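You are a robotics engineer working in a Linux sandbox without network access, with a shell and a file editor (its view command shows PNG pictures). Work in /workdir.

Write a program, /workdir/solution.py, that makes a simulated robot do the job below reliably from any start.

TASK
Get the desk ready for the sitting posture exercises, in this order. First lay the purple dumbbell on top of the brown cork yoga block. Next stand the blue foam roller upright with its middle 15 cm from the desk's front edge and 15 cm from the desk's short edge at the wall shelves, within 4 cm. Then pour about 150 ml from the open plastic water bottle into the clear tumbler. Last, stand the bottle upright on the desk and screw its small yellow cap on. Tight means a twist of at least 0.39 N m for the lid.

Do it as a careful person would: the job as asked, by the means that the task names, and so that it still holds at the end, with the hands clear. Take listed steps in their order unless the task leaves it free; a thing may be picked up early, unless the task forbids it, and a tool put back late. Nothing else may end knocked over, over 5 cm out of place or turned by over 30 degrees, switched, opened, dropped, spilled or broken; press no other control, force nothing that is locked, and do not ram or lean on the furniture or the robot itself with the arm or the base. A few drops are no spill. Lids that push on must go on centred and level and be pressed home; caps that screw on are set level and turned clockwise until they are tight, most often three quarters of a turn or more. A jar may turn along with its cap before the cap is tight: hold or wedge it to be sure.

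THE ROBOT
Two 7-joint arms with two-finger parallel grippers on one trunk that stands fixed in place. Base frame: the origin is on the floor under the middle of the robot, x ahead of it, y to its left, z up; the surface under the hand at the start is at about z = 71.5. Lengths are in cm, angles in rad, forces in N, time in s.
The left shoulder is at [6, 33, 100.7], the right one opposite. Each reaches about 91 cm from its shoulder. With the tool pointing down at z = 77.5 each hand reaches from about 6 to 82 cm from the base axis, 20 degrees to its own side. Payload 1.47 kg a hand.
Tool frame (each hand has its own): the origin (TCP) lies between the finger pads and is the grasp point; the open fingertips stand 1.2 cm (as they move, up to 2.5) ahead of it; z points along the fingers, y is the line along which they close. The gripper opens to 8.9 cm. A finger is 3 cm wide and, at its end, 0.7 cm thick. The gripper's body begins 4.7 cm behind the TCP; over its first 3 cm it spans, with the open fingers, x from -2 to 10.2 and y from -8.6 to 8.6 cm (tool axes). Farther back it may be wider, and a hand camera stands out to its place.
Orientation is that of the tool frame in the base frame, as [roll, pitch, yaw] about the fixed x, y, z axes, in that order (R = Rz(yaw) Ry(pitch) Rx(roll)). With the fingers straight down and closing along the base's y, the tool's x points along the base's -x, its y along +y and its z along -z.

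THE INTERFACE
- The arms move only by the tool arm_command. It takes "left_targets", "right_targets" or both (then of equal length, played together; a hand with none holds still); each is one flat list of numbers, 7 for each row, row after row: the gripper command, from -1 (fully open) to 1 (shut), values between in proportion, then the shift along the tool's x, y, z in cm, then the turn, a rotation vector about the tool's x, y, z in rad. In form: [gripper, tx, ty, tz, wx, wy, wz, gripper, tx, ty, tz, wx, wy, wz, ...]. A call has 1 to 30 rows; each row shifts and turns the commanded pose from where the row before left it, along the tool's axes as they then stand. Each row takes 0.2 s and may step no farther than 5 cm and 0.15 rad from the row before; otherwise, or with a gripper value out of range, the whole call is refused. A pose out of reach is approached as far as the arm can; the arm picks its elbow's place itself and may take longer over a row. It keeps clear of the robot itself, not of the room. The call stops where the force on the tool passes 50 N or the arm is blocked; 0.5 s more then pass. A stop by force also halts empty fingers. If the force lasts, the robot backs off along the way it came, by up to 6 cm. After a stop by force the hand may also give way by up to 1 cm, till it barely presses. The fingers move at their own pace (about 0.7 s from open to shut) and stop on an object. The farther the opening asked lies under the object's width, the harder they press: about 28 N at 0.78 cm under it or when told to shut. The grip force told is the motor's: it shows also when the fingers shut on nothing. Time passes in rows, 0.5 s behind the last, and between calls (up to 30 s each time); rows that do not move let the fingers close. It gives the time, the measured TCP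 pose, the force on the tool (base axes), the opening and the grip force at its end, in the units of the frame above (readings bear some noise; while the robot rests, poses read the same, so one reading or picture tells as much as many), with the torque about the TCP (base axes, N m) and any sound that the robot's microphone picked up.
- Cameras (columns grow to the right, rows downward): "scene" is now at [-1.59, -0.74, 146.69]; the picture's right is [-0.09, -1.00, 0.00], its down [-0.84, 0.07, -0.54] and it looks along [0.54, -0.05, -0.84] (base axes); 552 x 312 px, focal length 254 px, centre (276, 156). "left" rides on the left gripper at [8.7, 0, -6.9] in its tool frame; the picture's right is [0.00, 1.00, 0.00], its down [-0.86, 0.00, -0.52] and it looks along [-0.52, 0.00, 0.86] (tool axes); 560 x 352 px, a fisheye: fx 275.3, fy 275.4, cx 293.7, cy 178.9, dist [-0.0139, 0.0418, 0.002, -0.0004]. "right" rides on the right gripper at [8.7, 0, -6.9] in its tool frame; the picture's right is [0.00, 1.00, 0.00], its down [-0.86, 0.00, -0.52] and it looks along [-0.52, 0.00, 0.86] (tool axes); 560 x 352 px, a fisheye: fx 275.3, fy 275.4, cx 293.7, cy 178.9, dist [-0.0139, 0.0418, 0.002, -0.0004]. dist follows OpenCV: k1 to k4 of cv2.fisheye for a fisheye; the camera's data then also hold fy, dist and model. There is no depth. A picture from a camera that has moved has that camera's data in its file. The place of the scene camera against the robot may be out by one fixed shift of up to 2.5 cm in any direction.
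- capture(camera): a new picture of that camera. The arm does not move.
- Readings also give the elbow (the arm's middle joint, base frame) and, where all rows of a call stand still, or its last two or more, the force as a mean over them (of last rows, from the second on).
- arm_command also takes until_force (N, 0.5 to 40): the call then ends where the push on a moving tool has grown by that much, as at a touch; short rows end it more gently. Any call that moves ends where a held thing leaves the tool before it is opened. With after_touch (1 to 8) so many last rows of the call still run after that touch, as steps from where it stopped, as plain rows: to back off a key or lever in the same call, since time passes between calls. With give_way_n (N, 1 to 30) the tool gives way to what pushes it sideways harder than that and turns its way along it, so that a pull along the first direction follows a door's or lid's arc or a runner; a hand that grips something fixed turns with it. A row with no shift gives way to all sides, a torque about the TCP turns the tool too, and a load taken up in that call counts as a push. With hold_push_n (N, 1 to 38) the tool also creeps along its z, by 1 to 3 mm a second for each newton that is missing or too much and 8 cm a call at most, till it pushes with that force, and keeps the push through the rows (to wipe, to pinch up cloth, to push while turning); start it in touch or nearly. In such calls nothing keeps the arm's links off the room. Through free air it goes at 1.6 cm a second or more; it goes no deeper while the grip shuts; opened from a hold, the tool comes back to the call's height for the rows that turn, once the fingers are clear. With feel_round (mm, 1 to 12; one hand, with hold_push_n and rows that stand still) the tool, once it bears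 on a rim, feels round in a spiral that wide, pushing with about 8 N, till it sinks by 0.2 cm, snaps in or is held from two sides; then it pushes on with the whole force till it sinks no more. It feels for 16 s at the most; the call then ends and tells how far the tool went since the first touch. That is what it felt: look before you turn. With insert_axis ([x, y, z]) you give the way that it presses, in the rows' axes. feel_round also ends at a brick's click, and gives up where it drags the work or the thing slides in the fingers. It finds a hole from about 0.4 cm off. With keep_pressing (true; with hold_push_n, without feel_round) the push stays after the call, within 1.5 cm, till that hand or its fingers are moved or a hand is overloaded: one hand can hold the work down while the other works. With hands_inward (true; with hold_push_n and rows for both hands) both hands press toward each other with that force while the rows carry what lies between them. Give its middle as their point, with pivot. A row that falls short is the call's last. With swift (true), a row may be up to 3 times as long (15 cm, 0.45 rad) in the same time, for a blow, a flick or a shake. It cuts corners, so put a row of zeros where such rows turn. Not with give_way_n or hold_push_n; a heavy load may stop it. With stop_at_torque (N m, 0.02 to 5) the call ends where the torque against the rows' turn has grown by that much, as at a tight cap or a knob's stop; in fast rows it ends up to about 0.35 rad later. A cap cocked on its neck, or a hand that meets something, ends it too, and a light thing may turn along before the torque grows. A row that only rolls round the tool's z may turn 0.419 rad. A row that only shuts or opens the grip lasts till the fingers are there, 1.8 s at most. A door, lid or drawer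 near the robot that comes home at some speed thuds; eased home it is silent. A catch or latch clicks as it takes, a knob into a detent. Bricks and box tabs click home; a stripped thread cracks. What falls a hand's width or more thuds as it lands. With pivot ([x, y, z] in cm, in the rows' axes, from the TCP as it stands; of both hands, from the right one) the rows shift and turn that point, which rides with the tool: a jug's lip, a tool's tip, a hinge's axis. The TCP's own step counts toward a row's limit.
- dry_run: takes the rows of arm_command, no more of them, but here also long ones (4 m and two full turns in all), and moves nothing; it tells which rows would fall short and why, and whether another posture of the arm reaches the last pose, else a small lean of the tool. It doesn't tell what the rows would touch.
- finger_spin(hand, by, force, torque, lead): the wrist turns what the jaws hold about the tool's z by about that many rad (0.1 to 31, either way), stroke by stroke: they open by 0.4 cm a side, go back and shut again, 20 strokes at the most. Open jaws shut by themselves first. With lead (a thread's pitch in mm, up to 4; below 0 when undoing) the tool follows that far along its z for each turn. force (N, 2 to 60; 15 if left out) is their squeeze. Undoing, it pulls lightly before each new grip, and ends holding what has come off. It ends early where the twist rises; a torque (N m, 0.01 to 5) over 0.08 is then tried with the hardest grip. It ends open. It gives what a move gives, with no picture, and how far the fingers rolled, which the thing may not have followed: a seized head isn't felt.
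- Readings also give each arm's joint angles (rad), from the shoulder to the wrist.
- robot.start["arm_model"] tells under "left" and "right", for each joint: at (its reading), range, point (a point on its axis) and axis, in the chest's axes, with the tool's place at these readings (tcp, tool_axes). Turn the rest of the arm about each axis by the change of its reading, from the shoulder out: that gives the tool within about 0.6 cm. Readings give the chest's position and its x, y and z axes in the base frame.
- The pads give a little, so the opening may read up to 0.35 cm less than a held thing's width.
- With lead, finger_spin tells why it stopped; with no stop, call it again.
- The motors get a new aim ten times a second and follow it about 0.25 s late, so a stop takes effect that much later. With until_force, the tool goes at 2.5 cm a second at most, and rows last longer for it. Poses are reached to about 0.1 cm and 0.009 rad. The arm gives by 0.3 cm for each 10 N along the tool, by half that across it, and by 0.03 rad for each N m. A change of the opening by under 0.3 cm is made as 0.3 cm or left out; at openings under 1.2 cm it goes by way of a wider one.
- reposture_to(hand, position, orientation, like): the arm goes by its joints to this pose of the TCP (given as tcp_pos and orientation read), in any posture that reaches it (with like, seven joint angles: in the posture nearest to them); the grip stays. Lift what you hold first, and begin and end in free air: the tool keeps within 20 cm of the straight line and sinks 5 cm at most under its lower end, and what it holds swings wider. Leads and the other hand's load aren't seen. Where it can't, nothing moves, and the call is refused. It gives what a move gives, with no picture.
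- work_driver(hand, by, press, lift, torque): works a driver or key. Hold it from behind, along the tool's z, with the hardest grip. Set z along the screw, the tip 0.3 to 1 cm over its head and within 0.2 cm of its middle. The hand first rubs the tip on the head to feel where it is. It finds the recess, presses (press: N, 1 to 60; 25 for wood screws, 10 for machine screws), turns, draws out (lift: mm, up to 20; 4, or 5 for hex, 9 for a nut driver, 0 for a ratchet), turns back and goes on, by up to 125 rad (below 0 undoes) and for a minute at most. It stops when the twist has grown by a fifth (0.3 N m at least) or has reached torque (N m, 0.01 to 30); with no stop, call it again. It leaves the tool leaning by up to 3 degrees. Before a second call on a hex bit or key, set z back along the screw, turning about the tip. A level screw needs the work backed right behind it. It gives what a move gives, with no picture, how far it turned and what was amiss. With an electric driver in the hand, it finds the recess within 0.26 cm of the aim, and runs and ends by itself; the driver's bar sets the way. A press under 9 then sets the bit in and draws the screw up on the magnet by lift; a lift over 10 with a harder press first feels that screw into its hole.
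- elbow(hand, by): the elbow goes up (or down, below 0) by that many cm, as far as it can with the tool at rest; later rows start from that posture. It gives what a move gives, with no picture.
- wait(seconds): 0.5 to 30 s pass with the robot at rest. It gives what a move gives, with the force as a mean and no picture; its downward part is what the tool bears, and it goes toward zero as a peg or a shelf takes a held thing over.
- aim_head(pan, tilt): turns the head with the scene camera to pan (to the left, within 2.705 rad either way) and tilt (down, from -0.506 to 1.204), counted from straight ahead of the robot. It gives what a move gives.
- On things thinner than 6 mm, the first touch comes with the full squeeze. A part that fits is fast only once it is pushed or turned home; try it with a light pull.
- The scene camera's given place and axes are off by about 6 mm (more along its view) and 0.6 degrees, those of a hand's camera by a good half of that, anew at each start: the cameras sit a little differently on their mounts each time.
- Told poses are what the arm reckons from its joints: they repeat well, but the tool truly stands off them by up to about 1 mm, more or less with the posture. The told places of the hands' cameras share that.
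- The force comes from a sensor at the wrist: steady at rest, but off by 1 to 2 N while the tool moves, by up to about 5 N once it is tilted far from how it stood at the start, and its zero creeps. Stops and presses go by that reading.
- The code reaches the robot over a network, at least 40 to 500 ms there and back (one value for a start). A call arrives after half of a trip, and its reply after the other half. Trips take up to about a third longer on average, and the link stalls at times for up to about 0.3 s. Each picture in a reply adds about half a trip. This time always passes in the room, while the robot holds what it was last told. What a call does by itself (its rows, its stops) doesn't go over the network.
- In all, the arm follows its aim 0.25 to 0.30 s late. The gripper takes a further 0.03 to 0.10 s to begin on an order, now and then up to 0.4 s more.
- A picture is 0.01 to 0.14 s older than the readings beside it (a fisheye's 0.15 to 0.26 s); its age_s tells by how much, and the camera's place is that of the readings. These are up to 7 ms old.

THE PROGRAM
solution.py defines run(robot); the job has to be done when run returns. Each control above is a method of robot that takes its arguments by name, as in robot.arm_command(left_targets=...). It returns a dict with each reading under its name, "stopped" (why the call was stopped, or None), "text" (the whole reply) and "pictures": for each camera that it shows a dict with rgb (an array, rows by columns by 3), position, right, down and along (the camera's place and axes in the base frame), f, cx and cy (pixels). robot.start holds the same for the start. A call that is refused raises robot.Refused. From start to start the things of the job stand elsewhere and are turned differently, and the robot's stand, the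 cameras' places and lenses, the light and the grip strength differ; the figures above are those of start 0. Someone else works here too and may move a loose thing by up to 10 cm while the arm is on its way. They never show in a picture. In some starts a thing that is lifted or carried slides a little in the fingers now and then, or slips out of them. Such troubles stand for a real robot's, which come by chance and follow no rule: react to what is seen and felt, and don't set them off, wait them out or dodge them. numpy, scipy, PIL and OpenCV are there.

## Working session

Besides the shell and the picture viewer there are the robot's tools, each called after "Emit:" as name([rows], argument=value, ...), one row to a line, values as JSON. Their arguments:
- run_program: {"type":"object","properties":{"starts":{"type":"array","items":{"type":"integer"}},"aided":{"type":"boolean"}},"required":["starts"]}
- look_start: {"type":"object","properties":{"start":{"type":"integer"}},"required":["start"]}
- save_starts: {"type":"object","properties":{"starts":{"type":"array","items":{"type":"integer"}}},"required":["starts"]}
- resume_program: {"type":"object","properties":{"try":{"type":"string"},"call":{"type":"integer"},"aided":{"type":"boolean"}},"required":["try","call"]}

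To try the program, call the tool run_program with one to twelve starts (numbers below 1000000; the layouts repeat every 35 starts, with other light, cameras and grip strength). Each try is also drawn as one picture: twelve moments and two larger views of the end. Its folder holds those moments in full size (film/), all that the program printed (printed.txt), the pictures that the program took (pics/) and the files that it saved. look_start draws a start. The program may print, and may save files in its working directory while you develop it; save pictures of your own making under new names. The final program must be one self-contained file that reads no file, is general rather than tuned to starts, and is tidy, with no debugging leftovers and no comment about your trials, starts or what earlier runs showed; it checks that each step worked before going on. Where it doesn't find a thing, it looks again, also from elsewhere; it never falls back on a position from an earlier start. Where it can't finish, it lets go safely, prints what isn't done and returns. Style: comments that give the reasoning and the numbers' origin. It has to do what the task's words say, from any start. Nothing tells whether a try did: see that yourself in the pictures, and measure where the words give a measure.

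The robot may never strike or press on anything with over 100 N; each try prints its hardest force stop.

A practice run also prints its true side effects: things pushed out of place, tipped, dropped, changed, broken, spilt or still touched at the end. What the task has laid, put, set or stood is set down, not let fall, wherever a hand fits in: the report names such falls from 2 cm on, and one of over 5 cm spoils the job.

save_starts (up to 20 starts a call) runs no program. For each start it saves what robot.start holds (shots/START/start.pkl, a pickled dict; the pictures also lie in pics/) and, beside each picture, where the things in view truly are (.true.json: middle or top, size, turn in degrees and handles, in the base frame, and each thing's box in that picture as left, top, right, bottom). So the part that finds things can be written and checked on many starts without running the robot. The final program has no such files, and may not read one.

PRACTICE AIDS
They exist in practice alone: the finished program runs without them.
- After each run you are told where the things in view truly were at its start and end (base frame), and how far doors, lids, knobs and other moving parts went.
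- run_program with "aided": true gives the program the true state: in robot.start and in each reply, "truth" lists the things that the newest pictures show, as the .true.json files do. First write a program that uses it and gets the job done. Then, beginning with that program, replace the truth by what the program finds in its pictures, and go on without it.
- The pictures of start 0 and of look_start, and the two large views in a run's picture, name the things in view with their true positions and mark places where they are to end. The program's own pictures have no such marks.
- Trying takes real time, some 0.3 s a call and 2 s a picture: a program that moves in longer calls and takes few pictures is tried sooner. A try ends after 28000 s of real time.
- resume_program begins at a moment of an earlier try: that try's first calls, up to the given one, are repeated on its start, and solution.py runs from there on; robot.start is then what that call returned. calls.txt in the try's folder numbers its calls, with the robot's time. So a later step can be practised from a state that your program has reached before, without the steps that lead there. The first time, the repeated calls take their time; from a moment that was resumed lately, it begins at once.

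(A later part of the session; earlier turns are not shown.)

```bash
cd /workdir; cat src/00_head.py src/10_geometry.py src/20_arm.py src/30_plan.py
```

```text
from collections import namedtuple

import cv2
import numpy as np
from scipy import ndimage, optimize
from scipy.spatial.transform import Rotation

# Given with the robot (cm).
DESK_Z = 71.5
FULL_OPENING = 8.9
CAMERA_IN_TOOL = np.array([8.7, 0.0, -6.9])
CAMERA_LEAN = 0.543          # the hand camera looks this far (rad) toward the fingers' line

# Given with the task.
ROLLER_FROM_EDGES, ROLLER_TOLERANCE = 15.0, 4.0
POUR_ML = 150.0
POUR_LAG = 0.9
CAP_TORQUE = 0.5             # 0.39 N m is tight; the rest covers the wrist sensor's error

# Sizes of the things (cm), measured in the hand cameras' pictures.
BELL_LENGTH, BELL_HEAD_LENGTH, BELL_FLATS, BELL_HANDLE = 16.8, 3.6, 5.2, 2.9
BLOCK_SIZE = np.array([22.8, 12.0, 7.5])
ROLLER_RADIUS, ROLLER_BORE, ROLLER_HEIGHT = 6.9, 5.2, 30.0
BOTTLE_RADIUS, BOTTLE_HEIGHT, BOTTLE_LIP = 3.2, 21.3, 1.25
COLLAR_RADIUS, COLLAR_HEIGHT = 1.55, 20.05     # the yellow ring under the thread
GLASS_RADIUS, GLASS_HEIGHT = 3.95, 9.2
GLASS_BASE, GLASS_BORE = 1.2, (3.2, 3.7)       # its floor; its inner radius there and at the rim
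CAP_RADIUS, CAP_HEIGHT = 1.6, 1.3
CAP_SINK = 0.65              # how far the cap goes down over the lip before it is turned
# ----------------------------------------------------------------------------
# Geometry helpers. All of them work on single values and on stacks.
# ----------------------------------------------------------------------------

UP = np.array([0.0, 0.0, 1.0])


    """This attempt at a step failed; a fresh one may work."""


class Trouble(Exception):
    """The job cannot go on; the message says why."""


def norm(v):
    return np.linalg.norm(v, axis=-1)


def unit(v):
    v = np.asarray(v, float)
    return v / np.maximum(norm(v), 1e-12)[..., None]


def point(xy, z):
    xy = np.asarray(xy, float)[..., :2]
    shape = np.broadcast_shapes(xy.shape[:-1], np.shape(z))
    return np.concatenate([np.broadcast_to(xy, shape + (2,)),
                           np.broadcast_to(z, shape)[..., None]], -1)


def heading(angle):
    """Level unit vector at that angle from the base's x."""
    return np.stack([np.cos(angle), np.sin(angle), np.zeros_like(angle, float)], -1)


def wrap(angle, period=2 * np.pi):
    return (angle + period / 2) % period - period / 2


def turn(vector):
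    """Rotation matrix of a rotation vector."""
    vector = np.asarray(vector, float)
    flat = Rotation.from_rotvec(vector.reshape(-1, 3).copy())
    return flat.as_matrix().reshape(vector.shape + (3,))


def turn_about(axis, angle):
    return turn(np.asarray(axis, float) * np.asarray(angle, float)[..., None])


def turn_between(a, b):
    """Rotation vector, in base axes, that takes orientation a to b."""
    m = b @ np.swapaxes(a, -1, -2)
    skew = np.stack([m[..., 2, 1] - m[..., 1, 2], m[..., 0, 2] - m[..., 2, 0],
                     m[..., 1, 0] - m[..., 0, 1]], -1)
    angle = np.arctan2(norm(skew), np.trace(m, axis1=-2, axis2=-1) - 1)
    return unit(skew + 1e-12 * UP) * angle[..., None]


def apply(matrix, vector):
    return (matrix @ np.asarray(vector, float)[..., None])[..., 0]


def tool_frame(z, x):
    """Orientation with the fingers along z and the camera's side toward x."""
    z, x = np.broadcast_arrays(unit(z), np.asarray(x, float))
    x = unit(x - z * np.sum(x * z, -1, keepdims=True))
    return np.stack([x, np.cross(z, x), z], -1)


def fingers_down(angle):
    return tool_frame(-UP, heading(angle))


def chain_of_balls(a, b, radius_a, radius_b, count):
    return np.linspace([*a, radius_a], [*b, radius_b], count)


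def ring(centre, radius, count=48):
    return centre + radius * heading(np.arange(count) * 2 * np.pi / count)
# ----------------------------------------------------------------------------
# The arms' kinematics and shape. The controller does not know the room, so
# every motion is played through on this model first.
# ----------------------------------------------------------------------------

# Balls (x, y, z, radius) that cover the right arm, link by link, from the
# shoulder with all joints at zero (stretched upward); the left arm is its
# mirror image. Fitted to the arms' outlines in the cameras' pictures.
LINK_BALLS = [
    chain_of_balls((0, 0, -22), (0, 0, 0), 5.2, 5.5, 4),
    np.array([(0, 9, 0, 5.2), (0, 9, 10, 5.2), (0, 1, 12, 5.2), (0, 0, 21, 4.8)]),
    np.array([(0, 1, 27, 5.5), (5.2, 0, 29.3, 5.5)]),
    np.vstack([chain_of_balls((5.2, -8, 29.3), (-1.5, -8, 38), 4.5, 4.5, 3),
               chain_of_balls((-2.5, -1, 37), (-2.5, 0, 49), 5.0, 4.5, 4)]),
    chain_of_balls((-2.5, -1, 52), (-2.5, -7, 63.5), 4.4, 4.0, 4),
    np.array([(-2.5, 0.5, 63.5, 4.7), (-6.3, 0, 64.5, 4.7), (-10.1, 0, 64, 4.6),
              (-10.1, 0, 68, 4.4), (-10.1, 0, 72, 4.0)]),
]
LINK_SLACK = 1.2     # error of these balls and of the foreseen elbow, cm
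HAND_SLACK = 0.4     # the hand's place is known much better
BASE, LINK, BODY, FINGER, LOAD = range(5)      # kinds of balls


def tip_reach(opening):
    """Fingertips ahead of the TCP: 1.2 cm open, 2.5 cm shut, on an arc between."""
    return 2.5 - 1.3 * (opening / FULL_OPENING) ** 2.6


def hand_balls(opening):
    """Balls in tool axes: the gripper's body with its camera, and its fingers."""
    body = [(8.7, 0, -7, 2.3), (5.5, 0, -10, 1.8), (-4, 0, -10.5, 2.4), (0, 0, -6.7, 2.2)]
    fingers = []
    for side in (-1, 1):
        half, tip = side * opening / 2, tip_reach(opening)
        body += [(0, side * 1.5, -13.5, 3.9), (0, side * 2.2, -10, 3.5), (0, side * 2.5, -6.7, 2.2),
                 (0, half + side * 2.6, tip - 7.6, 1.8)]
        fingers += [(0, half + side * 1.2, tip - 4.6, 1.6), (0, half + side * 0.3, tip - 2.3, 1.4),
                    (0.9, half + side * 0.3, tip - 0.6, 0.7), (-0.9, half + side * 0.3, tip - 0.6, 0.7)]
    return np.array(body), np.array(fingers)


class Arm:
    def __init__(self, name, start):
        self.name = name
        self.side = 1 if name == "left" else -1
        model = start["arm_model"][name]
        chest, axes = np.array(start["chest position"]), np.array(start["chest axes"])
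        self.low, self.high = np.array(model["range"]).T
        self.points = np.array(model["point"]) @ axes + chest
        self.axes = unit(np.array(model["axis"]) @ axes)
        # Turn the told model back to where all joints read zero.
        r, t = self.links(-np.array([model["at"]]))
        self.points, self.axes = apply(r[0], self.points) + t[0], apply(r[0], self.axes)
        self.tcp = r[0, 6] @ (np.array(model["tcp"]) @ axes + chest) + t[0, 6]
        tool = np.array(model["tool_axes"]) @ axes
        self.tool = r[0, 6] @ tool_frame(tool[2], tool[0])
        self.shoulder = self.points[0]
        balls = np.vstack(LINK_BALLS)
        self.ball_link = np.repeat(np.arange(6), [len(b) for b in LINK_BALLS])
        self.ball_centre = self.shoulder + balls[:, :3] * [1, -self.side, 1]
        self.ball_radius = balls[:, 3] + LINK_SLACK

    def links(self, q):
        """Rotation and shift of each link for the postures q (n by 7)."""
        r, t = np.empty((len(q), 7, 3, 3)), np.empty((len(q), 7, 3))
        so_far, shift = np.eye(3), np.zeros(3)
        for i in range(7):
            k = np.cross(np.eye(3), self.axes[i])
            angle = q[:, i, None, None]
            own = np.eye(3) + np.sin(angle) * k + (1 - np.cos(angle)) * (k @ k)
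            shift = shift + apply(so_far, self.points[i] - own @ self.points[i])
            so_far = so_far @ own
            r[:, i], t[:, i] = so_far, shift
        return r, t

    def pose(self, q):
        r, t = self.links(q)
        return r[:, 6] @ self.tcp + t[:, 6], r[:, 6] @ self.tool

    def follow(self, q, place, frame, rounds=2):
        """Least joint motion toward the poses, which is how the controller
        picks the elbow. Also gives the miss, with 1 rad counted as 30 cm."""
        for done in range(rounds + 1):
            r, t = self.links(q)
            tcp = r[:, 6] @ self.tcp + t[:, 6]
            miss = np.hstack([place - tcp, 30 * turn_between(r[:, 6] @ self.tool, frame)])
            if done == rounds:
                return q, norm(miss)
            axes, pivots = apply(r, self.axes), apply(r, self.points) + t
            jt = np.concatenate([np.cross(axes, tcp[:, None] - pivots), 30 * axes], -1)
            step = apply(jt, np.linalg.solve(np.swapaxes(jt, 1, 2) @ jt + 0.3 * np.eye(6),
                                             miss[..., None])[..., 0])
            step /= np.maximum(1, np.abs(step).max(1, keepdims=True) / 0.5)
            q = np.clip(q + step, self.low + 0.08, self.high - 0.08)

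    def guess(self, place, frame, rng):
        """A rough posture for each pose, with a random swivel of elbow and wrist."""
        n = len(place)
        wrist = place - 24.7 * frame[:, :, 2] - self.shoulder
        swivel = rng.uniform(-1.3, 1.3, n)
        return np.stack([-self.side * np.arctan2(wrist[:, 1], wrist[:, 0]) - swivel,
                         np.clip(norm(wrist) / 45 - 0.4, 0.3, 1.3) * rng.choice([-1, 1], n), swivel,
                         np.clip(3.3 - norm(wrist) / 28, 0.6, 2.7), rng.uniform(-2.8, 2.8, n),
                         rng.uniform(0.0, 1.8, n), rng.uniform(-2.5, 2.5, n)], -1)

    def spare(self, q):
        """How far each posture is from the nearest joint limit."""
        return np.minimum(q - self.low, self.high - q).min(1)

    def balls(self, q, opening, load=None):
        """Centres (n by m by 3), radii and kinds of the balls round arm, hand and load."""
        r, t = self.links(q)
        body, fingers = hand_balls(opening)
        hand = np.vstack([body, fingers])
        kinds = ([BASE if link < 2 else LINK for link in self.ball_link]
                 + [BODY] * len(body) + [FINGER] * len(fingers))
        radii = np.concatenate([self.ball_radius, hand[:, 3] + HAND_SLACK])
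        in_tool = np.broadcast_to(hand[:, :3], (len(q), len(hand), 3))
        if load is not None:
            load = np.broadcast_to(load, (len(q),) + load.shape[-2:])
            in_tool = np.concatenate([in_tool, load[..., :3]], 1)
            radii = np.concatenate([radii, load[0, :, 3] + HAND_SLACK])
            kinds += [LOAD] * load.shape[1]
        tcp, frame = r[:, 6] @ self.tcp + t[:, 6], r[:, 6] @ self.tool
        centres = np.concatenate([apply(r[:, self.ball_link], self.ball_centre) + t[:, self.ball_link],
                                  tcp[:, None] + in_tool @ np.swapaxes(frame, 1, 2)], 1)
        return centres.astype(np.float32), radii.astype(np.float32), np.array(kinds)


class Post:
    """An upright cylinder that stands on the floor."""

    def __init__(self, xy, radius, top):
        self.x, self.y, self.radius, self.top = float(xy[0]), float(xy[1]), radius, top

    def distance(self, p):
        out = np.hypot(p[..., 0] - self.x, p[..., 1] - self.y) - self.radius
        return outside_distance(out, p[..., 2] - self.top)


class Box:
    def __init__(self, centre, size, yaw=0.0):
        self.centre, self.half = np.float32(centre), np.float32(size) / 2
        self.frame = np.float32(turn(UP * yaw))

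    @classmethod
    def spanning(cls, low, high):
        return cls((np.array(low) + high) / 2, np.array(high) - low)

    def distance(self, p):
        out = np.abs((p - self.centre) @ self.frame) - self.half
        return outside_distance(outside_distance(out[..., 0], out[..., 1]), out[..., 2])


class Balls:
    def __init__(self, centres, radii):
        self.centres, self.radii = centres, radii

    @classmethod
    def round(cls, arm, q, opening, load=None):
        centres, radii, _ = arm.balls(np.reshape(q, (1, 7)), opening, load)
        return cls(centres[0], radii)

    @classmethod
    def joined(cls, many):
        """One set for all, without the balls that stick out by less than 0.7 cm."""
        kept = many[0]
        for balls in many[1:]:
            new = kept.distance(balls.centres) + balls.radii > 0.7
            kept = cls(np.vstack([kept.centres, balls.centres[new]]), np.hstack([kept.radii, balls.radii[new]]))
        return kept

    def distance(self, p):
        flat, least = np.float32(p).reshape(-1, 3), []
        for part in np.array_split(flat, len(flat) // 2000 + 1):
            square = (part * part).sum(1)[:, None] - 2 * part @ self.centres.T + (self.centres ** 2).sum(1)
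            least.append((np.sqrt(np.maximum(square, 0)) - self.radii).min(1))
        return np.concatenate(least).reshape(p.shape[:-1])


def outside_distance(a, b):
    return np.hypot(np.maximum(a, 0), np.maximum(b, 0)) + np.minimum(np.maximum(a, b), 0)


def clearance(arm, q, opening, obstacles, load=None, touch=()):
    """Least gap for each posture. Fingers and load may meet what touch names."""
    centres, radii, kinds = arm.balls(q, opening, load)
    least = np.full(len(q), 99.0)
    for name, obstacle in obstacles.items():
        # The base and upper arm reach nothing but the other arm.
        use = ((kinds != BASE) | isinstance(obstacle, Balls)) & ((kinds < FINGER) | (name not in touch))
        least = np.minimum(least, (obstacle.distance(centres[:, use]) - radii[use]).min(1))
    # The hand against its own arm's base and upper arm.
    near, far = kinds == BASE, (kinds >= BODY) | (np.arange(len(kinds)) >= np.sum(arm.ball_link < 4))
    own = norm(centres[:, near, None] - centres[:, None, far]) - radii[near, None] - radii[far]
    return np.minimum(least, own.min((1, 2)) + 1.0)
# ----------------------------------------------------------------------------
# Rehearsing motions on the model.
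# ----------------------------------------------------------------------------

ROOMY = 2.5          # more clearance than this earns nothing more, cm

# A straight move of the tool to a pose. load: balls round the held thing, in
# tool axes. touch: what fingers and load may meet. ignore: what is no obstacle.
Step = namedtuple("Step", "place frame opening load touch ignore", defaults=(None, (), ()))


class Rehearsal:
    """Plays steps for many alternatives at once. Each keeps its least
    clearance; one that is out of reach or runs into something drops out.
    Without obstacles it is the replay of a chosen way, and leaves a trail."""

    def __init__(self, arm, q, obstacles, alive=True):
        self.arm, self.obstacles, self.q = arm, obstacles, q.copy()
        self.alive = np.ones(len(q), bool) & alive
        self.gap = np.full(len(q), ROOMY)
        self.spare = np.full(len(q), 0.4)
        self.travel = np.zeros(len(q))
        self.trail = []          # each step's name and the balls that it sweeps

    def play(self, name, step):
        n, live = len(self.q), np.flatnonzero(self.alive)
        if not len(live):
            return
        obstacles = {thing: o for thing, o in self.obstacles.items() if thing not in step.ignore}
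        place, frame = np.zeros((n, 3)), np.tile(np.eye(3), (n, 1, 1))
        place[live], frame[live] = self.arm.pose(self.q[live])
        shift, spin = step.place - place, turn_between(frame, step.frame)
        count = int(max(norm(shift[live]).max() / 3.5, norm(spin[live]).max() / 0.17)) + 1
        for share in np.arange(1, count + 1) / count:
            q, miss = self.arm.follow(self.q[live], place[live] + share * shift[live],
                                      turn(share * spin[live]) @ frame[live])
            load = step.load if step.load is None or step.load.ndim == 2 else step.load[live]
            stride = np.abs(q - self.q[live]).max(1)
            self.q[live] = q
            if not self.obstacles:
                self.trail.append((name, Balls.round(self.arm, q, step.opening, load)))
                continue
            gap = clearance(self.arm, q, step.opening, obstacles, load, step.touch)
            self.travel[live] += stride
            self.gap[live] = np.minimum(self.gap[live], gap)
            self.spare[live] = np.minimum(self.spare[live], self.arm.spare(q))
            # A long stride of a joint for a short step of the tool means a singular posture.
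            self.alive[live] = (miss < 0.08) & (gap > -1.5) & (stride < 0.5) & (self.spare[live] > 0.1)
            live = np.flatnonzero(self.alive)
            if not len(live):
                break

    def cost(self):
        """Touching counts most, then a joint near its limit, then joint travel."""
        cost = (2.0 * (ROOMY - self.gap) + 20 * np.maximum(0.3 - self.gap, 0)
                + 12 * (0.4 - self.spare) + 0.25 * self.travel)
        return np.where(self.alive, cost, np.inf)


class Motion:
    """A family of ways to do one thing with one hand. A subclass gives the
    spans of its free choices, its steps for any choices and what it prefers."""

    spans = {}
    in_hand = ()         # the choices that a grip fixes
    closing_in = ("grasp",)      # the steps after "near" that bring the fingers round the thing
    samples, tries = 3000, 600       # alternatives drawn by plan and by adapt
    least_gap = -0.4     # the balls have that much slack even on the hand

    def __init__(self, arm, room):
        self.arm, self.hand, self.room = arm, arm.name, room
        self.cost, self.gap = np.inf, -np.inf
        self.low, self.high = np.array(list(self.spans.values()), float).T
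        self.choice = self.posture = None

    def steps(self, c):
        raise NotImplementedError

    def dislike(self, c):
        return 0.0

    def named(self, choices):
        return dict(zip(self.spans, choices.T))

    def pose(self, name):
        step = self.steps(self.named(self.choice[None]))[name]
        return np.reshape(step.place, 3), np.reshape(step.frame, (3, 3))

    def rehearse(self, choices, q, obstacles, begin=None, alive=True):
        steps = self.steps(self.named(choices))
        rehearsal = Rehearsal(self.arm, q, obstacles, alive)
        for name in list(steps)[list(steps).index(begin) if begin else 0:]:
            rehearsal.play(name, steps[name])
        return rehearsal

    def draw(self, n, rng):
        """Choices from the whole spans; half of them keep nearer to zero."""
        choices = rng.uniform(self.low, self.high, (n, len(self.low)))
        return choices * np.where(rng.random((n, 1)) < 0.5, rng.random(choices.shape), 1)

    def vary(self, choices, share, rng):
        return np.clip(choices + share * (self.high - self.low) * rng.normal(size=choices.shape),
                       self.low, self.high)

    def plan(self, q_now, obstacles, rng):
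        """Picks the choices and the posture to begin in: a wide draw, then
        rounds of variations on the best. An earlier call's result stays if it was better."""
        choices, q = self.draw(self.samples, rng), None
        for share in (0.1, 0.06, 0.03, None):
            first = next(iter(self.steps(self.named(choices)).values()))
            place = np.broadcast_to(first.place, (len(choices), 3))
            frame = np.broadcast_to(first.frame, (len(choices), 3, 3))
            q, miss = self.arm.follow(self.arm.guess(place, frame, rng) if q is None else q, place, frame, 16)
            rehearsal = self.rehearse(choices, q, obstacles, alive=miss < 0.1)
            # With the upper arm upright two joints share an axis, and reposture_to may split them otherwise.
            cost = (rehearsal.cost() + self.dislike(self.named(choices))
                    + 0.4 * norm(q - q_now) + 10 * np.maximum(0.25 - np.abs(q[:, 1]), 0))
            best = np.argsort(cost)[:min(20, np.isfinite(cost).sum())]
            if not len(best):
                return
            if share:
                more = np.repeat(best, 400 // len(best))
                choices = np.vstack([choices[best], self.vary(choices[more], share, rng)])
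                q = np.vstack([q[best], q[more] + rng.normal(0, 2 * share, (len(more), 7))])
        if cost[best[0]] < self.cost:
            self.choice, self.posture = choices[best[0]], q[best[0]]
            self.cost, self.gap = cost[best[0]], rehearsal.gap[best[0]]

    def adapt(self, q_now, obstacles, rng, begin=None, keep=()):
        """Plans the steps from begin on for the arm as it stands, with the
        choices in keep unchanged. Tells whether there is a way."""
        free = np.array([name not in keep for name in self.spans])
        known = self.choice is not None
        old = self.choice if known else np.zeros(len(free))
        for n in (1, self.tries):
            choices = np.vstack([old, self.vary(np.tile(old, (n // 2, 1)), 0.06, rng), self.draw(n // 2, rng)])
            choices = np.where(free, choices, old)
            rehearsal = self.rehearse(choices, np.tile(q_now, (len(choices), 1)), obstacles, begin)
            cost = rehearsal.cost() + self.dislike(self.named(choices))
            best = np.argmin(cost)
            good = np.isfinite(cost[best]) and rehearsal.gap[best] > (1.0 if n == 1 else self.least_gap)
            if good and (known or n > 1):
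                self.choice = choices[best]
                return True
        return False

    def last_posture(self):
        return self.rehearse(self.choice[None], self.posture[None], {}).q[0]

    def swept(self, begin=None):
        """The space that the planned way needs, from the end of step begin on."""
        names, balls = zip(*self.rehearse(self.choice[None], self.posture[None], {}).trail)
        return Balls.joined(balls[max(i for i, name in enumerate(names) if name == begin) if begin else 0:])


def joint_route(arm, start, goal, opening, obstacles, rng, direct=True):
    """Postures from start to goal between which the joints may go straight.
    Random trees grow from both ends until they meet; the longer that takes,
    the less clearance they ask for, down to 1 cm."""
    ends = clearance(arm, np.array([start, goal]), opening, obstacles)

    def is_clear(a, b):
        a, b = np.broadcast_arrays(a, b)
        shares = np.linspace(0, 1, int(np.abs(b - a).max() / 0.08) + 3)[:, None, None]
        q = a + shares * (b - a)
        gap = clearance(arm, q.reshape(-1, 7), opening, obstacles).reshape(len(shares), -1)
        # Close to its ends the route cannot have more room than they have.
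        return (gap >= np.minimum(wanted, np.minimum(ends[0] - 0.4 + 4 * np.abs(q - start).max(-1),
                                                     ends[1] - 0.4 + 4 * np.abs(q - goal).max(-1)))).all(0)

    if ends[1] < -1.0:
        return None
    trees = [[[start]], [[goal]]]        # each branch lists its postures from the root on
    for wanted in np.linspace(ROOMY, 1.0, 30):
        a, b = (np.array([branch[-1] for branch in tree]) for tree in trees)
        apart = norm(a[:, None] - b) * rng.uniform(1, 1.5, (len(a), len(b)))
        i, j = np.unravel_index(np.argsort(apart, None)[:40], apart.shape)
        meet = np.flatnonzero(is_clear(a[i], b[j]) & (direct | (i + j > 0)))
        if len(meet):
            rest, route = (trees[0][i[meet[0]]] + trees[1][j[meet[0]]][::-1])[1:], [start]
            while rest:      # leave out what a straight move can pass by
                reach = is_clear(route[-1], np.array(rest))
                reach[-1] &= direct or len(route) > 1
                skip = max(np.flatnonzero(reach), default=0)
                route, rest = route + [rest[skip]], rest[skip + 1:]
            return route[1:]
        for tree, tips in zip(trees, (a, b)):
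            aims = start + rng.random((60, 1)) * (goal - start) + rng.normal(0, 1, (60, 7)) * rng.uniform(0.2, 1.3, (60, 1))
            nearest = np.argmin(norm(aims[:, None] - tips), 1)
            way = np.clip(aims, arm.low + 0.15, arm.high - 0.15) - tips[nearest]
            new = tips[nearest] + way * np.minimum(1, rng.uniform(0.2, 0.9, 60) / np.abs(way).max(1))[:, None]
            tree += [tree[nearest[k]] + [new[k]] for k in np.flatnonzero(is_clear(tips[nearest], new))]
    return None
```

```bash
cd /workdir; cat src/40_rig.py src/50_view.py src/55_find.py
```

```text
# ----------------------------------------------------------------------------
# The robot's controls, in base-frame terms.
# ----------------------------------------------------------------------------


class Rig:
    def __init__(self, robot):
        self.robot, self.now = robot, robot.start
        self.arms = {hand: Arm(hand, robot.start) for hand in ("left", "right")}
        self.asked = {hand: self.width(hand) for hand in self.arms}

    def pose(self, hand):
        return (np.array(self.now[hand + "_tcp_pos"]),
                Rotation.from_euler("xyz", self.now[hand + "_orientation"]).as_matrix())

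    def joints(self, hand):
        return np.array(self.now[hand + "_joint angles"])

    def width(self, hand):
        return self.now[hand + "_gripper_width"]

    def send(self, hand, rows, **options):
        """Plays rows of (shift, turn); gives why they stopped early, or None."""
        grip = float(np.clip(1 - 2 * self.asked[hand] / FULL_OPENING, -1, 1))
        for i in range(0, len(rows), 30):
            flat = [float(x) for row in rows[i:i + 30] for x in (grip, *row)]
            self.now = self.robot.arm_command(**{hand + "_targets": flat}, **options)
            if self.now["stopped"]:
                return self.now["stopped"]
        return None

    def glide(self, hand, poses, step=3.5, spin=0.12, ease=True, **options):
        """Straight moves through the poses, in one call as far as it can."""
        place, frame = self.pose(hand)
        rows = []
        for to_place, to_frame in poses:
            shift, swing = to_place - place, turn_between(frame, to_frame)
            n = max(1, int(np.ceil(max(norm(shift) / step, norm(swing) / spin))))
            # Half-length rows at both ends keep the jerk on a held thing small.
            shares = np.ones(n) if not ease or n < 2 else np.r_[0.5, np.ones(n - 1), 0.5]
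            for share in shares / n:
                rows.append((*(frame.T @ shift * share), *(frame.T @ swing * share)))
                frame = turn(swing * share) @ frame
            place, frame = to_place, to_frame
        return self.send(hand, rows, **options)

    def move(self, hand, place, frame=None, **options):
        frame = self.pose(hand)[1] if frame is None else frame
        return self.glide(hand, [(np.asarray(place, float), frame)], **options)

    def shift(self, hand, by, **options):
        return self.move(hand, self.pose(hand)[0] + by, **options)

    def grip(self, hand, opening):
        self.asked[hand] = opening
        self.send(hand, [np.zeros(6)])
        return self.width(hand)

    def weigh(self, hand):
        """The upward force on the hand, as a mean at rest."""
        self.now = self.robot.wait(seconds=0.5)
        return self.now[hand + "_mean force"][2]

    def swing(self, hand, route):
        """Joint moves, in pieces so short that they keep to the rehearsed
        line. Tells whether the arm got there."""
        arm, q = self.arms[hand], self.joints(hand)
        for goal in route:
            pieces = int(np.ceil(np.abs(goal - q).max() / 0.9))
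            for like in np.linspace(q, goal, pieces + 1)[1:]:
                place, frame = arm.pose(like[None])
                try:
                    self.now = self.robot.reposture_to(
                        hand=hand, position=place[0].tolist(), like=like.tolist(),
                        orientation=Rotation.from_matrix(frame[0]).as_euler("xyz").tolist())
                except self.robot.Refused:
                    return False
                if self.now["stopped"]:
                    return False
            q = goal
        return True

    def screw(self, hand, by, torque):
        """Turns a cap (clockwise, if by is over 0) until it takes the torque.
        Gives the angle and whether it did. 2.7 mm is a PET bottle's pitch."""
        self.now = self.robot.finger_spin(hand=hand, by=by, force=15, torque=torque, lead=float(np.copysign(2.7, by)))
        self.asked[hand] = self.width(hand)
        return abs(self.now["fingers rolled"]), "rose to the torque" in (self.now["stopped"] or "")

    def picture(self, camera):
        return self.robot.capture(camera=camera)["pictures"][camera]
# ----------------------------------------------------------------------------
# Pictures.
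# ----------------------------------------------------------------------------


def ramp(x, zero_at, one_at):
    return np.clip((x - zero_at) / (one_at - zero_at), 0, 1)


class View:
    """A hand camera's picture, its colours taken against the desk's and walls'
    near-white so that exposure and colour cast drop out."""

    def __init__(self, picture, bodies):
        self.position = np.array(picture["position"], float)
        self.axes = np.array([picture["right"], picture["down"], picture["along"]], float)
        self.focal = np.array([picture["f"], picture["fy"]])
        self.centre = np.array([picture["cx"], picture["cy"]])
        self.lens = picture["dist"]
        rgb = cv2.GaussianBlur(np.float32(picture["rgb"]), (0, 0), 0.6) + 3
        red, green, blue = np.moveaxis(rgb / self.white(rgb), -1, 0)
        self.light = np.maximum(np.maximum(red, green), blue)
        self.redness, self.blueness = np.log(red / green), np.log(blue / green)
        self.saturation = np.hypot(self.redness, self.blueness)
        self.hue = np.degrees(np.arctan2(self.blueness, self.redness))
        self.open = self.past(bodies)

    @staticmethod
    def white(rgb):
        pixels = rgb[::4, ::4].reshape(-1, 3)
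        pixels = pixels[(pixels.max(1) < 253) & (np.ptp(np.log(pixels), axis=1) < 0.35)]
        pixels = pixels[pixels.sum(1) >= np.percentile(pixels.sum(1), 50)]
        near = np.ptp(np.log(pixels / np.median(pixels, 0)), axis=1)
        return np.median(pixels[near <= np.percentile(near, 70)], 0).astype(np.float32)

    def past(self, bodies):
        """1 where the lens draws a picture and none of the robot's balls is in the way."""
        height, width = self.light.shape
        rays = self.ray(np.stack(np.meshgrid(np.arange(1.5, width, 4), np.arange(1.5, height, 4)), -1))
        free = rays @ self.axes[2] > np.cos(1.12)
        for body in bodies:
            to, radii = body.centres - self.position, body.radii - HAND_SLACK
            others = norm(to) > radii + 2.0          # not the camera's own housing
            free &= (rays @ unit(to[others]).T < np.sqrt(1 - (radii[others] / norm(to[others])) ** 2)).all(-1)
        return cv2.resize(np.float32(free), (width, height), interpolation=cv2.INTER_NEAREST)

    def bend(self, angle):
        k, square = self.lens, angle * angle
        return angle * (1 + square * (k[0] + square * (k[1] + square * (k[2] + square * k[3]))))

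    def pixel(self, p):
        local = (np.asarray(p, float) - self.position) @ self.axes.T
        angle = np.minimum(np.arctan2(norm(local[..., :2]), local[..., 2]), 1.6)
        return unit(local[..., :2]) * self.bend(angle)[..., None] * self.focal + self.centre

    def ray(self, pixel):
        flat = (np.asarray(pixel, float) - self.centre) / self.focal
        table = np.linspace(0, 1.6, 800)
        angle = np.interp(norm(flat), self.bend(table), table)
        return point(unit(flat) * np.sin(angle)[..., None], np.cos(angle)) @ self.axes

    def sample(self, image, p):
        """The image's values where the points (rows by columns by 3) show; 0 outside it."""
        pixel = np.float32(self.pixel(p))
        return cv2.remap(np.float32(image), pixel[..., 0], pixel[..., 1], cv2.INTER_LINEAR)

    def colour(self, hue, spread, saturation):
        """0 to 1: near that hue (degrees), and more saturated than that."""
        return (ramp(np.abs(wrap(self.hue - hue, 360)), spread + 5, spread - 5)
                * ramp(self.saturation, 0.75 * saturation, 1.25 * saturation) * ramp(self.light, 0.15, 0.22))

    # Hues as measured on the things. The saturations are about half of theirs,
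    # which puts a blurred outline in its right place.
    def purple(self):
        return self.colour(62, 25, 0.25)

    def blue(self):
        return self.colour(153, 25, 0.24)

    def cork(self):
        # The wooden floor has the same hue but is paler; the orange rug is stronger.
        return self.colour(-58, 11, 0.27) * ramp(self.saturation, 0.6, 0.5)

    def label_blue(self):
        return self.colour(120, 20, 0.2)

    def yellow(self):
        return self.colour(-84, 14, 0.36)
# ----------------------------------------------------------------------------
# Finding things. A finder gets some views, the room and, if there is one, the
# last sighting; it gives x, y and turn, or None.
# ----------------------------------------------------------------------------

MOVED_AT_MOST = 13.0     # someone may shift a thing by 10 cm


def level_grid(low, high, cell, z):
    axes = [np.arange(a, b + cell / 2, cell) for a, b in zip(low, high)]
    return point(np.stack(np.meshgrid(*axes, indexing="ij"), -1), z)


def search_area(room, near):
    """Round the last sighting, or else the desk as far as the arms reach."""
    front, left = room.corner
    low, high = np.array([front + 0.5, left - 125]), np.array([front + 72, left - 0.5])
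    if near is None:
        return low, high
    middle = np.clip(near[:2], low, high)
    return np.maximum(low, middle - MOVED_AT_MOST), np.minimum(high, middle + MOVED_AT_MOST)


def peaks(score, grid, apart, count):
    """Places of the highest local maxima, that many cells apart."""
    tops = np.argwhere((score == ndimage.maximum_filter(score, apart)) & (score > 0))
    return [grid[i, j] for i, j in sorted(tops, key=lambda ij: -score[tuple(ij)])[:count]]


def climb(score, x, steps, rounds):
    """Pattern search, which does not mind a score that is counted in pixels."""
    x, steps = np.array(x, float), np.array(steps, float)
    best = score(x)
    for _ in range(rounds):
        for _ in range(12):
            tries = x + np.vstack([np.diag(steps), -np.diag(steps)])[np.tile(steps, 2) > 0]
            scores = [score(other) for other in tries]
            if max(scores) <= best:
                break
            x, best = tries[np.argmax(scores)], max(scores)
        steps /= 2
    return x, best


# ---- Solid things: by their outline -----------------------------------------


def prism(section, start, end):
    """Points on the edges of a bar along x with that cross-section (y, z)."""
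    return np.array([(x, y, z) for x in np.linspace(start, end, 5) for y, z in section])


def drum(radius, bottom, top):
    return np.vstack([ring(z * UP, radius, 28) for z in np.linspace(bottom, top, 3)])


def bell_outline():
    def section(radius, corners):
        return ring(np.zeros(3), radius, corners)[:, :2] + (0, BELL_FLATS / 2)

    head = section(BELL_FLATS / np.sqrt(3) - ROUNDING, 6)
    inner, outer = BELL_LENGTH / 2 - BELL_HEAD_LENGTH + ROUNDING, BELL_LENGTH / 2 - ROUNDING
    return [prism(head, -outer, -inner), prism(head, inner, outer), prism(section(BELL_HANDLE / 2, 12), -inner, inner)]


# Each thing as convex parts, with its foot's middle at the origin.
ROUNDING = 0.15      # what rounded edges take off an outline, cm
BELL_OUTLINE = bell_outline()
BLOCK_OUTLINE = [prism([(y * BLOCK_SIZE[1], z) for y in (-0.5, 0, 0.5) for z in (0, BLOCK_SIZE[2])],
                       -BLOCK_SIZE[0] / 2, BLOCK_SIZE[0] / 2)]
ROLLER_OUTLINE = [drum(ROLLER_RADIUS - ROUNDING, 0, ROLLER_HEIGHT - ROUNDING)]
ROLLER_CORE = ring(ROLLER_HEIGHT * UP, 5.8, 28)     # the black core and bore, seen from above
CAP_OUTLINE = [drum(CAP_RADIUS - ROUNDING, 0, CAP_HEIGHT - ROUNDING)]


class Outline:
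    """Lays a thing's outline over the views. A pixel of its colour counts +1,
    one of another colour -1, and one where something may stand before it 0."""

    def __init__(self, views, colour, parts, hole=None):
        self.views, self.parts, self.hole = views, parts, hole
        self.votes = []
        for view in views:
            own, sure = colour(view), view.open.copy()
            if hole is None:
                sure *= (1 - view.blue()) * (1 - view.purple()) * ramp(view.light, 0.28, 0.36)
            self.votes.append(np.float32(own - (1 - own) * sure))

    def covered(self, at, floor):
        """The votes under the outline, view by view."""
        frame, foot = turn(at[2] * UP), point(at, floor)
        for view, votes in zip(self.views, self.votes):
            def shape(points):
                return cv2.convexHull(np.int32(16 * view.pixel(points @ frame.T + foot)))[:, 0]

            shapes = [shape(part) for part in self.parts]
            low = np.maximum(np.vstack(shapes).min(0) // 16, 0)
            high = np.minimum(np.vstack(shapes).max(0) // 16 + 2, votes.shape[::-1])
            if (high > low).all() and unit(foot - view.position) @ view.axes[2] > 0.2:
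                mask = np.zeros((high - low)[::-1], np.uint8)
                for corners in shapes:
                    cv2.fillConvexPoly(mask, np.int32(corners - 16 * low), 1, shift=4)
                if self.hole is not None and view.position[2] > floor + self.hole[0, 2]:
                    cv2.fillConvexPoly(mask, np.int32(shape(self.hole) - 16 * low), 0, shift=4)
                yield votes[low[1]:high[1], low[0]:high[0]][mask > 0]

    def score(self, at, floor):
        return sum(float(votes.sum()) for votes in self.covered(at, floor))

    def agreement(self, at, floor):
        """Share of the counted pixels that have the colour, and of all that count."""
        votes = np.concatenate([np.zeros(1), *self.covered(at, floor)])
        counted = np.abs(votes).sum() + 1e-6
        return np.maximum(votes, 0).sum() / counted, counted / len(votes)

    def guesses(self, area, floor, cell, turns):
        """The poses at which the most of some points just inside the thing fall on its colour."""
        points = np.vstack([0.92 * part + 0.08 * part.mean(0) for part in self.parts])
        points = points[np.linspace(0, len(points) - 1, 23).astype(int)]
        grid, yaws = level_grid(*area, cell, floor), np.arange(12 if turns else 1) * np.pi / 12
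        hits = np.zeros((len(yaws),) + grid.shape[:2])
        for hit, yaw in zip(hits, yaws):
            spread = (grid[:, :, None] + points @ turn(yaw * UP).T).reshape(len(grid), -1, 3)
            for view, votes in zip(self.views, self.votes):
                hit += view.sample(np.maximum(votes, 0), spread).reshape(hit.shape + (-1,)).sum(-1)
        return peaks(hits.max(0), point(grid, yaws[hits.argmax(0)]), 5, 4)

    def find(self, area, floor, cell, turns):
        """The best fit's score and pose. Three quarters of it must have the colour, a third be in sight."""
        fits = []
        for guess in self.guesses(area, floor, cell, turns):
            at, score = climb(lambda at: self.score(at, floor), guess, (cell, cell, 0.16 * turns), 6)
            right, seen = self.agreement(at, floor)
            if right > 0.75 and seen > 0.33 and score > 30 and (area[0] - 1 < at[:2]).all() and (at[:2] < area[1] + 1).all():
                fits.append((score, at))
        return max(fits, key=lambda fit: fit[0], default=(0, None))


def find_roller(views, room, near):
    return Outline(views, View.blue, ROLLER_OUTLINE, ROLLER_CORE).find(search_area(room, near), DESK_Z, 1.5, False)[1]


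def find_block(views, room, near):
    return Outline(views, View.cork, BLOCK_OUTLINE).find(search_area(room, near), DESK_Z, 1.5, True)[1]


def find_dumbbell(views, room, near):
    """Tries the block's top as well as the desk, and notes which one it lies on."""
    outline, area = Outline(views, View.purple, BELL_OUTLINE), search_area(room, near)
    score, at = outline.find(area, DESK_Z, 1.5, True)
    floor = DESK_Z
    if "block" in room.at:
        top = DESK_Z + BLOCK_SIZE[2]
        on_top = outline.find(area, top, 1.5, True)
        if on_top[0] > score and room.solid("block").distance(point(on_top[1], top - 1)) < 0:
            at, floor = on_top[1], top
    if at is not None:
        room.bell_floor = floor
    return at


def find_cap(views, room, near):
    """Other yellow things are larger: the cap's colour must end with its outline."""
    area = search_area(room, near)
    area[1][0] = min(area[1][0], room.corner[0] + 35)
    at = Outline(views, View.yellow, CAP_OUTLINE).find(area, DESK_Z, 0.5, False)[1]
    if at is None or Outline(views, View.yellow, [drum(2 * CAP_RADIUS, 0, CAP_HEIGHT)]).agreement(at, DESK_Z)[0] > 0.6:
        return None
    # The middle of the colour is finer than the outline's fit.
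    grid = level_grid(at[:2] - 2.6, at[:2] + 2.6, 0.04, DESK_Z + CAP_HEIGHT / 2)
    return point(np.average(grid, (0, 1), sum(view.sample(view.yellow(), grid) for view in views)), 0.0)


# ---- Clear things: by a ring ------------------------------------------------


def ring_contrast(view, image, centre, radius, width):
    """For 36 places round a level ring: the image on it, less the image beside it."""
    rings = np.array([ring(centre, radius + side * width, 36) for side in (0, -1, 1)])
    on, inside, outside = view.sample(image, rings)
    return on - (inside + outside) / 2


def find_ring(views, images, area, z, radius, width, least):
    """The level ring that the images show best. To count, it must stand out by
    least along two thirds of its length, in two views if there are several."""
    cell = width / 4
    grid = level_grid(area[0] - radius - width, area[1] + radius + width, cell, z)
    reach = radius + 1.6 * width
    off = (norm(level_grid((-reach, -reach), (reach, reach), cell, 0.0)) - radius) / (width / 2)
    kernel = np.float32((1 - off ** 2) * np.exp(-off ** 2 / 2))
    total = 0
    for view, image in zip(views, images):
        # The views disagree by up to half a centimetre, so each one's peaks are widened.
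        match = cv2.filter2D(view.sample(image, grid), -1, kernel - kernel.mean())
        total = total + ndimage.maximum_filter(np.maximum(match, 0), 1 + 2 * int(0.4 / cell) * (len(views) > 1))
    best, found = least, None
    for place in peaks(ndimage.gaussian_filter(total, 1), grid, int(radius / cell), 6):
        fits = []
        for view, image in zip(views, images):
            centre, _ = climb(lambda p: ring_contrast(view, image, p, radius, width).mean(), place, (0.2, 0.2, 0), 4)
            fits.append((np.percentile(ring_contrast(view, image, centre, radius, width), 33), *centre[:2]))
        fits = np.array(sorted(fits, reverse=True)[:2])
        if fits[:, 0].mean() > best and fits[-1, 0] > least / 2:
            best, found = fits[:, 0].mean(), point(fits[:, 1:].mean(0), 0.0)
    find_ring.best = best  # DEV
    return found


def yellowness(view):
    return ramp(np.abs(wrap(view.hue + 82, 360)), 24, 14) * ramp(view.saturation, 0.03, 0.5)


def find_bottle(views, room, near):
    return find_ring(views, [yellowness(view) for view in views], search_area(room, near),
                     DESK_Z + COLLAR_HEIGHT, COLLAR_RADIUS, 0.8, 0.03)


def thin_dark_lines(view):
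    light = np.log(np.float32(view.light))
    return ramp(cv2.morphologyEx(light, cv2.MORPH_BLACKHAT, np.ones((7, 7), np.uint8)), 0.02, 0.25)


def find_tumbler(views, room, near):
    return find_ring(views, [thin_dark_lines(view) for view in views], search_area(room, near),
                     DESK_Z + GLASS_HEIGHT, GLASS_RADIUS - 0.1, 0.7, 0.03)


FINDERS = {"roller": find_roller, "block": find_block, "dumbbell": find_dumbbell,
           "bottle": find_bottle, "tumbler": find_tumbler, "cap": find_cap}


# ---- Water, and things in the hand ------------------------------------------


def near_wall(view, at, z, radius):
    """Points on the side of an upright vessel that faces the camera: a row for each height z."""
    facing = np.arctan2(*(view.position[:2] - at[:2])[::-1]) + np.linspace(-0.9, 0.9, 50)
    return point(at, DESK_Z + z)[:, None] + np.reshape(radius, (-1, 1, 1)) * heading(facing)


def water_in_tumbler(view, at):
    """In ml. The surface shows as a greenish disc: along the tumbler's near
    wall its edge is a level step down in redness. The first 25 ml are too faint."""
    z = np.arange(GLASS_BASE - 0.5, GLASS_HEIGHT - 0.6, 0.04)
    radius = np.interp(z, (GLASS_BASE, GLASS_HEIGHT), GLASS_BORE)
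    redness = view.sample(view.redness, near_wall(view, at, z, radius)).mean(1)
    drop = -ndimage.gaussian_filter1d(redness, 4, order=1, mode="nearest") / 0.04
    view.level = (z[np.argmax(drop)], drop.max())  # DEV
    if drop.max() < 0.025:
        return 0.0
    return float(np.sum(np.pi * radius ** 2 * 0.04 * ((z > GLASS_BASE) & (z <= z[np.argmax(drop)]))))


class Label:
    """The blue band round the foot of the bottle's label, seen from the hand
    that grips it. While the bottle keeps its place there, the band keeps its pixels."""

    def __init__(self, view, at):
        self.z = np.arange(2.0, 9.0, 0.05)
        self.pixels = np.float32(view.pixel(near_wall(view, at, self.z, BOTTLE_RADIUS)))
        self.first = self.height(view)

    def height(self, view):
        blue = np.float32(view.label_blue() * np.minimum(view.saturation, 0.5))
        band = cv2.remap(blue, self.pixels, None, cv2.INTER_LINEAR).mean(1)
        rise = band[6:] - band[:-6]      # over 0.3 cm; the far side's band shows through, but is fainter
        view.band = rise  # DEV
        if rise.max() < 0.12:
            raise Again("the bottle is not between the fingers")
        return self.z[3 + np.argmax(rise)]

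    def slide(self, view):
        return self.first - self.height(view)


def find_held_cap(view, place, frame):
    """Where the cap's middle shows along the line between the fingers."""
    y, z = np.meshgrid(np.arange(-2.4, 2.41, 0.04), np.arange(-1.0, 6.3, 0.04))
    cap = view.sample(view.colour(-76, 22, 0.33), place + y[..., None] * frame[:, 1] + z[..., None] * frame[:, 2])
    patches = ndimage.label(ndimage.binary_opening(cap > 0.5, iterations=3))[0]
    largest = patches == 1 + np.argmax(np.bincount(patches.ravel(), minlength=2)[1:])
    if largest.mean() < 0.1:
        raise Again("the cap is not in the fingers")
    return y[largest].mean()


def cap_is_on(view, bottle):
    area = bottle[:2] - 2, bottle[:2] + 2
    return Outline([view], View.yellow, CAP_OUTLINE).find(area, DESK_Z + BOTTLE_HEIGHT - 0.9, 0.5, False)[1] is not None


# ---- The desk ---------------------------------------------------------------


def find_edge(views, grid):
    """The row of the grid at which the pale desk top begins after the darker floor."""
    steps, counts = 0, 1e-6
    for view in views:
        pale = ramp(view.light, 0.55, 0.85) * ramp(view.saturation, 0.25, 0.12)
        value, seen = view.sample(pale, grid), view.sample(view.open * (1 - view.blue()), grid) > 0.9
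        both = seen[8:] & seen[:-8]
        steps = steps + ((value[8:] - value[:-8]) * both).sum(1)
        counts = counts + both.sum(1)
    step = np.where(counts > 0.3 * grid.shape[1], steps / counts, 0)
    if step.max() < 0.4:
        return None
    # The desk's top runs on to the wall, so its edge is the first clear step.
    rows = ndimage.label(step > 0.6 * step.max())[0] == 1
    return np.average(grid[4:-4, 0][rows], axis=0, weights=step[rows])


def find_desk_corner(views):
    front = find_edge(views, level_grid((10, -20), (45, 35), 0.15, DESK_Z))
    if front is None:
        return None
    left = find_edge(views, level_grid((front[0] + 1, 25), (front[0] + 25, 68), 0.15, DESK_Z).swapaxes(0, 1)[::-1])
    return None if left is None else np.array([front[0], left[1]])
```

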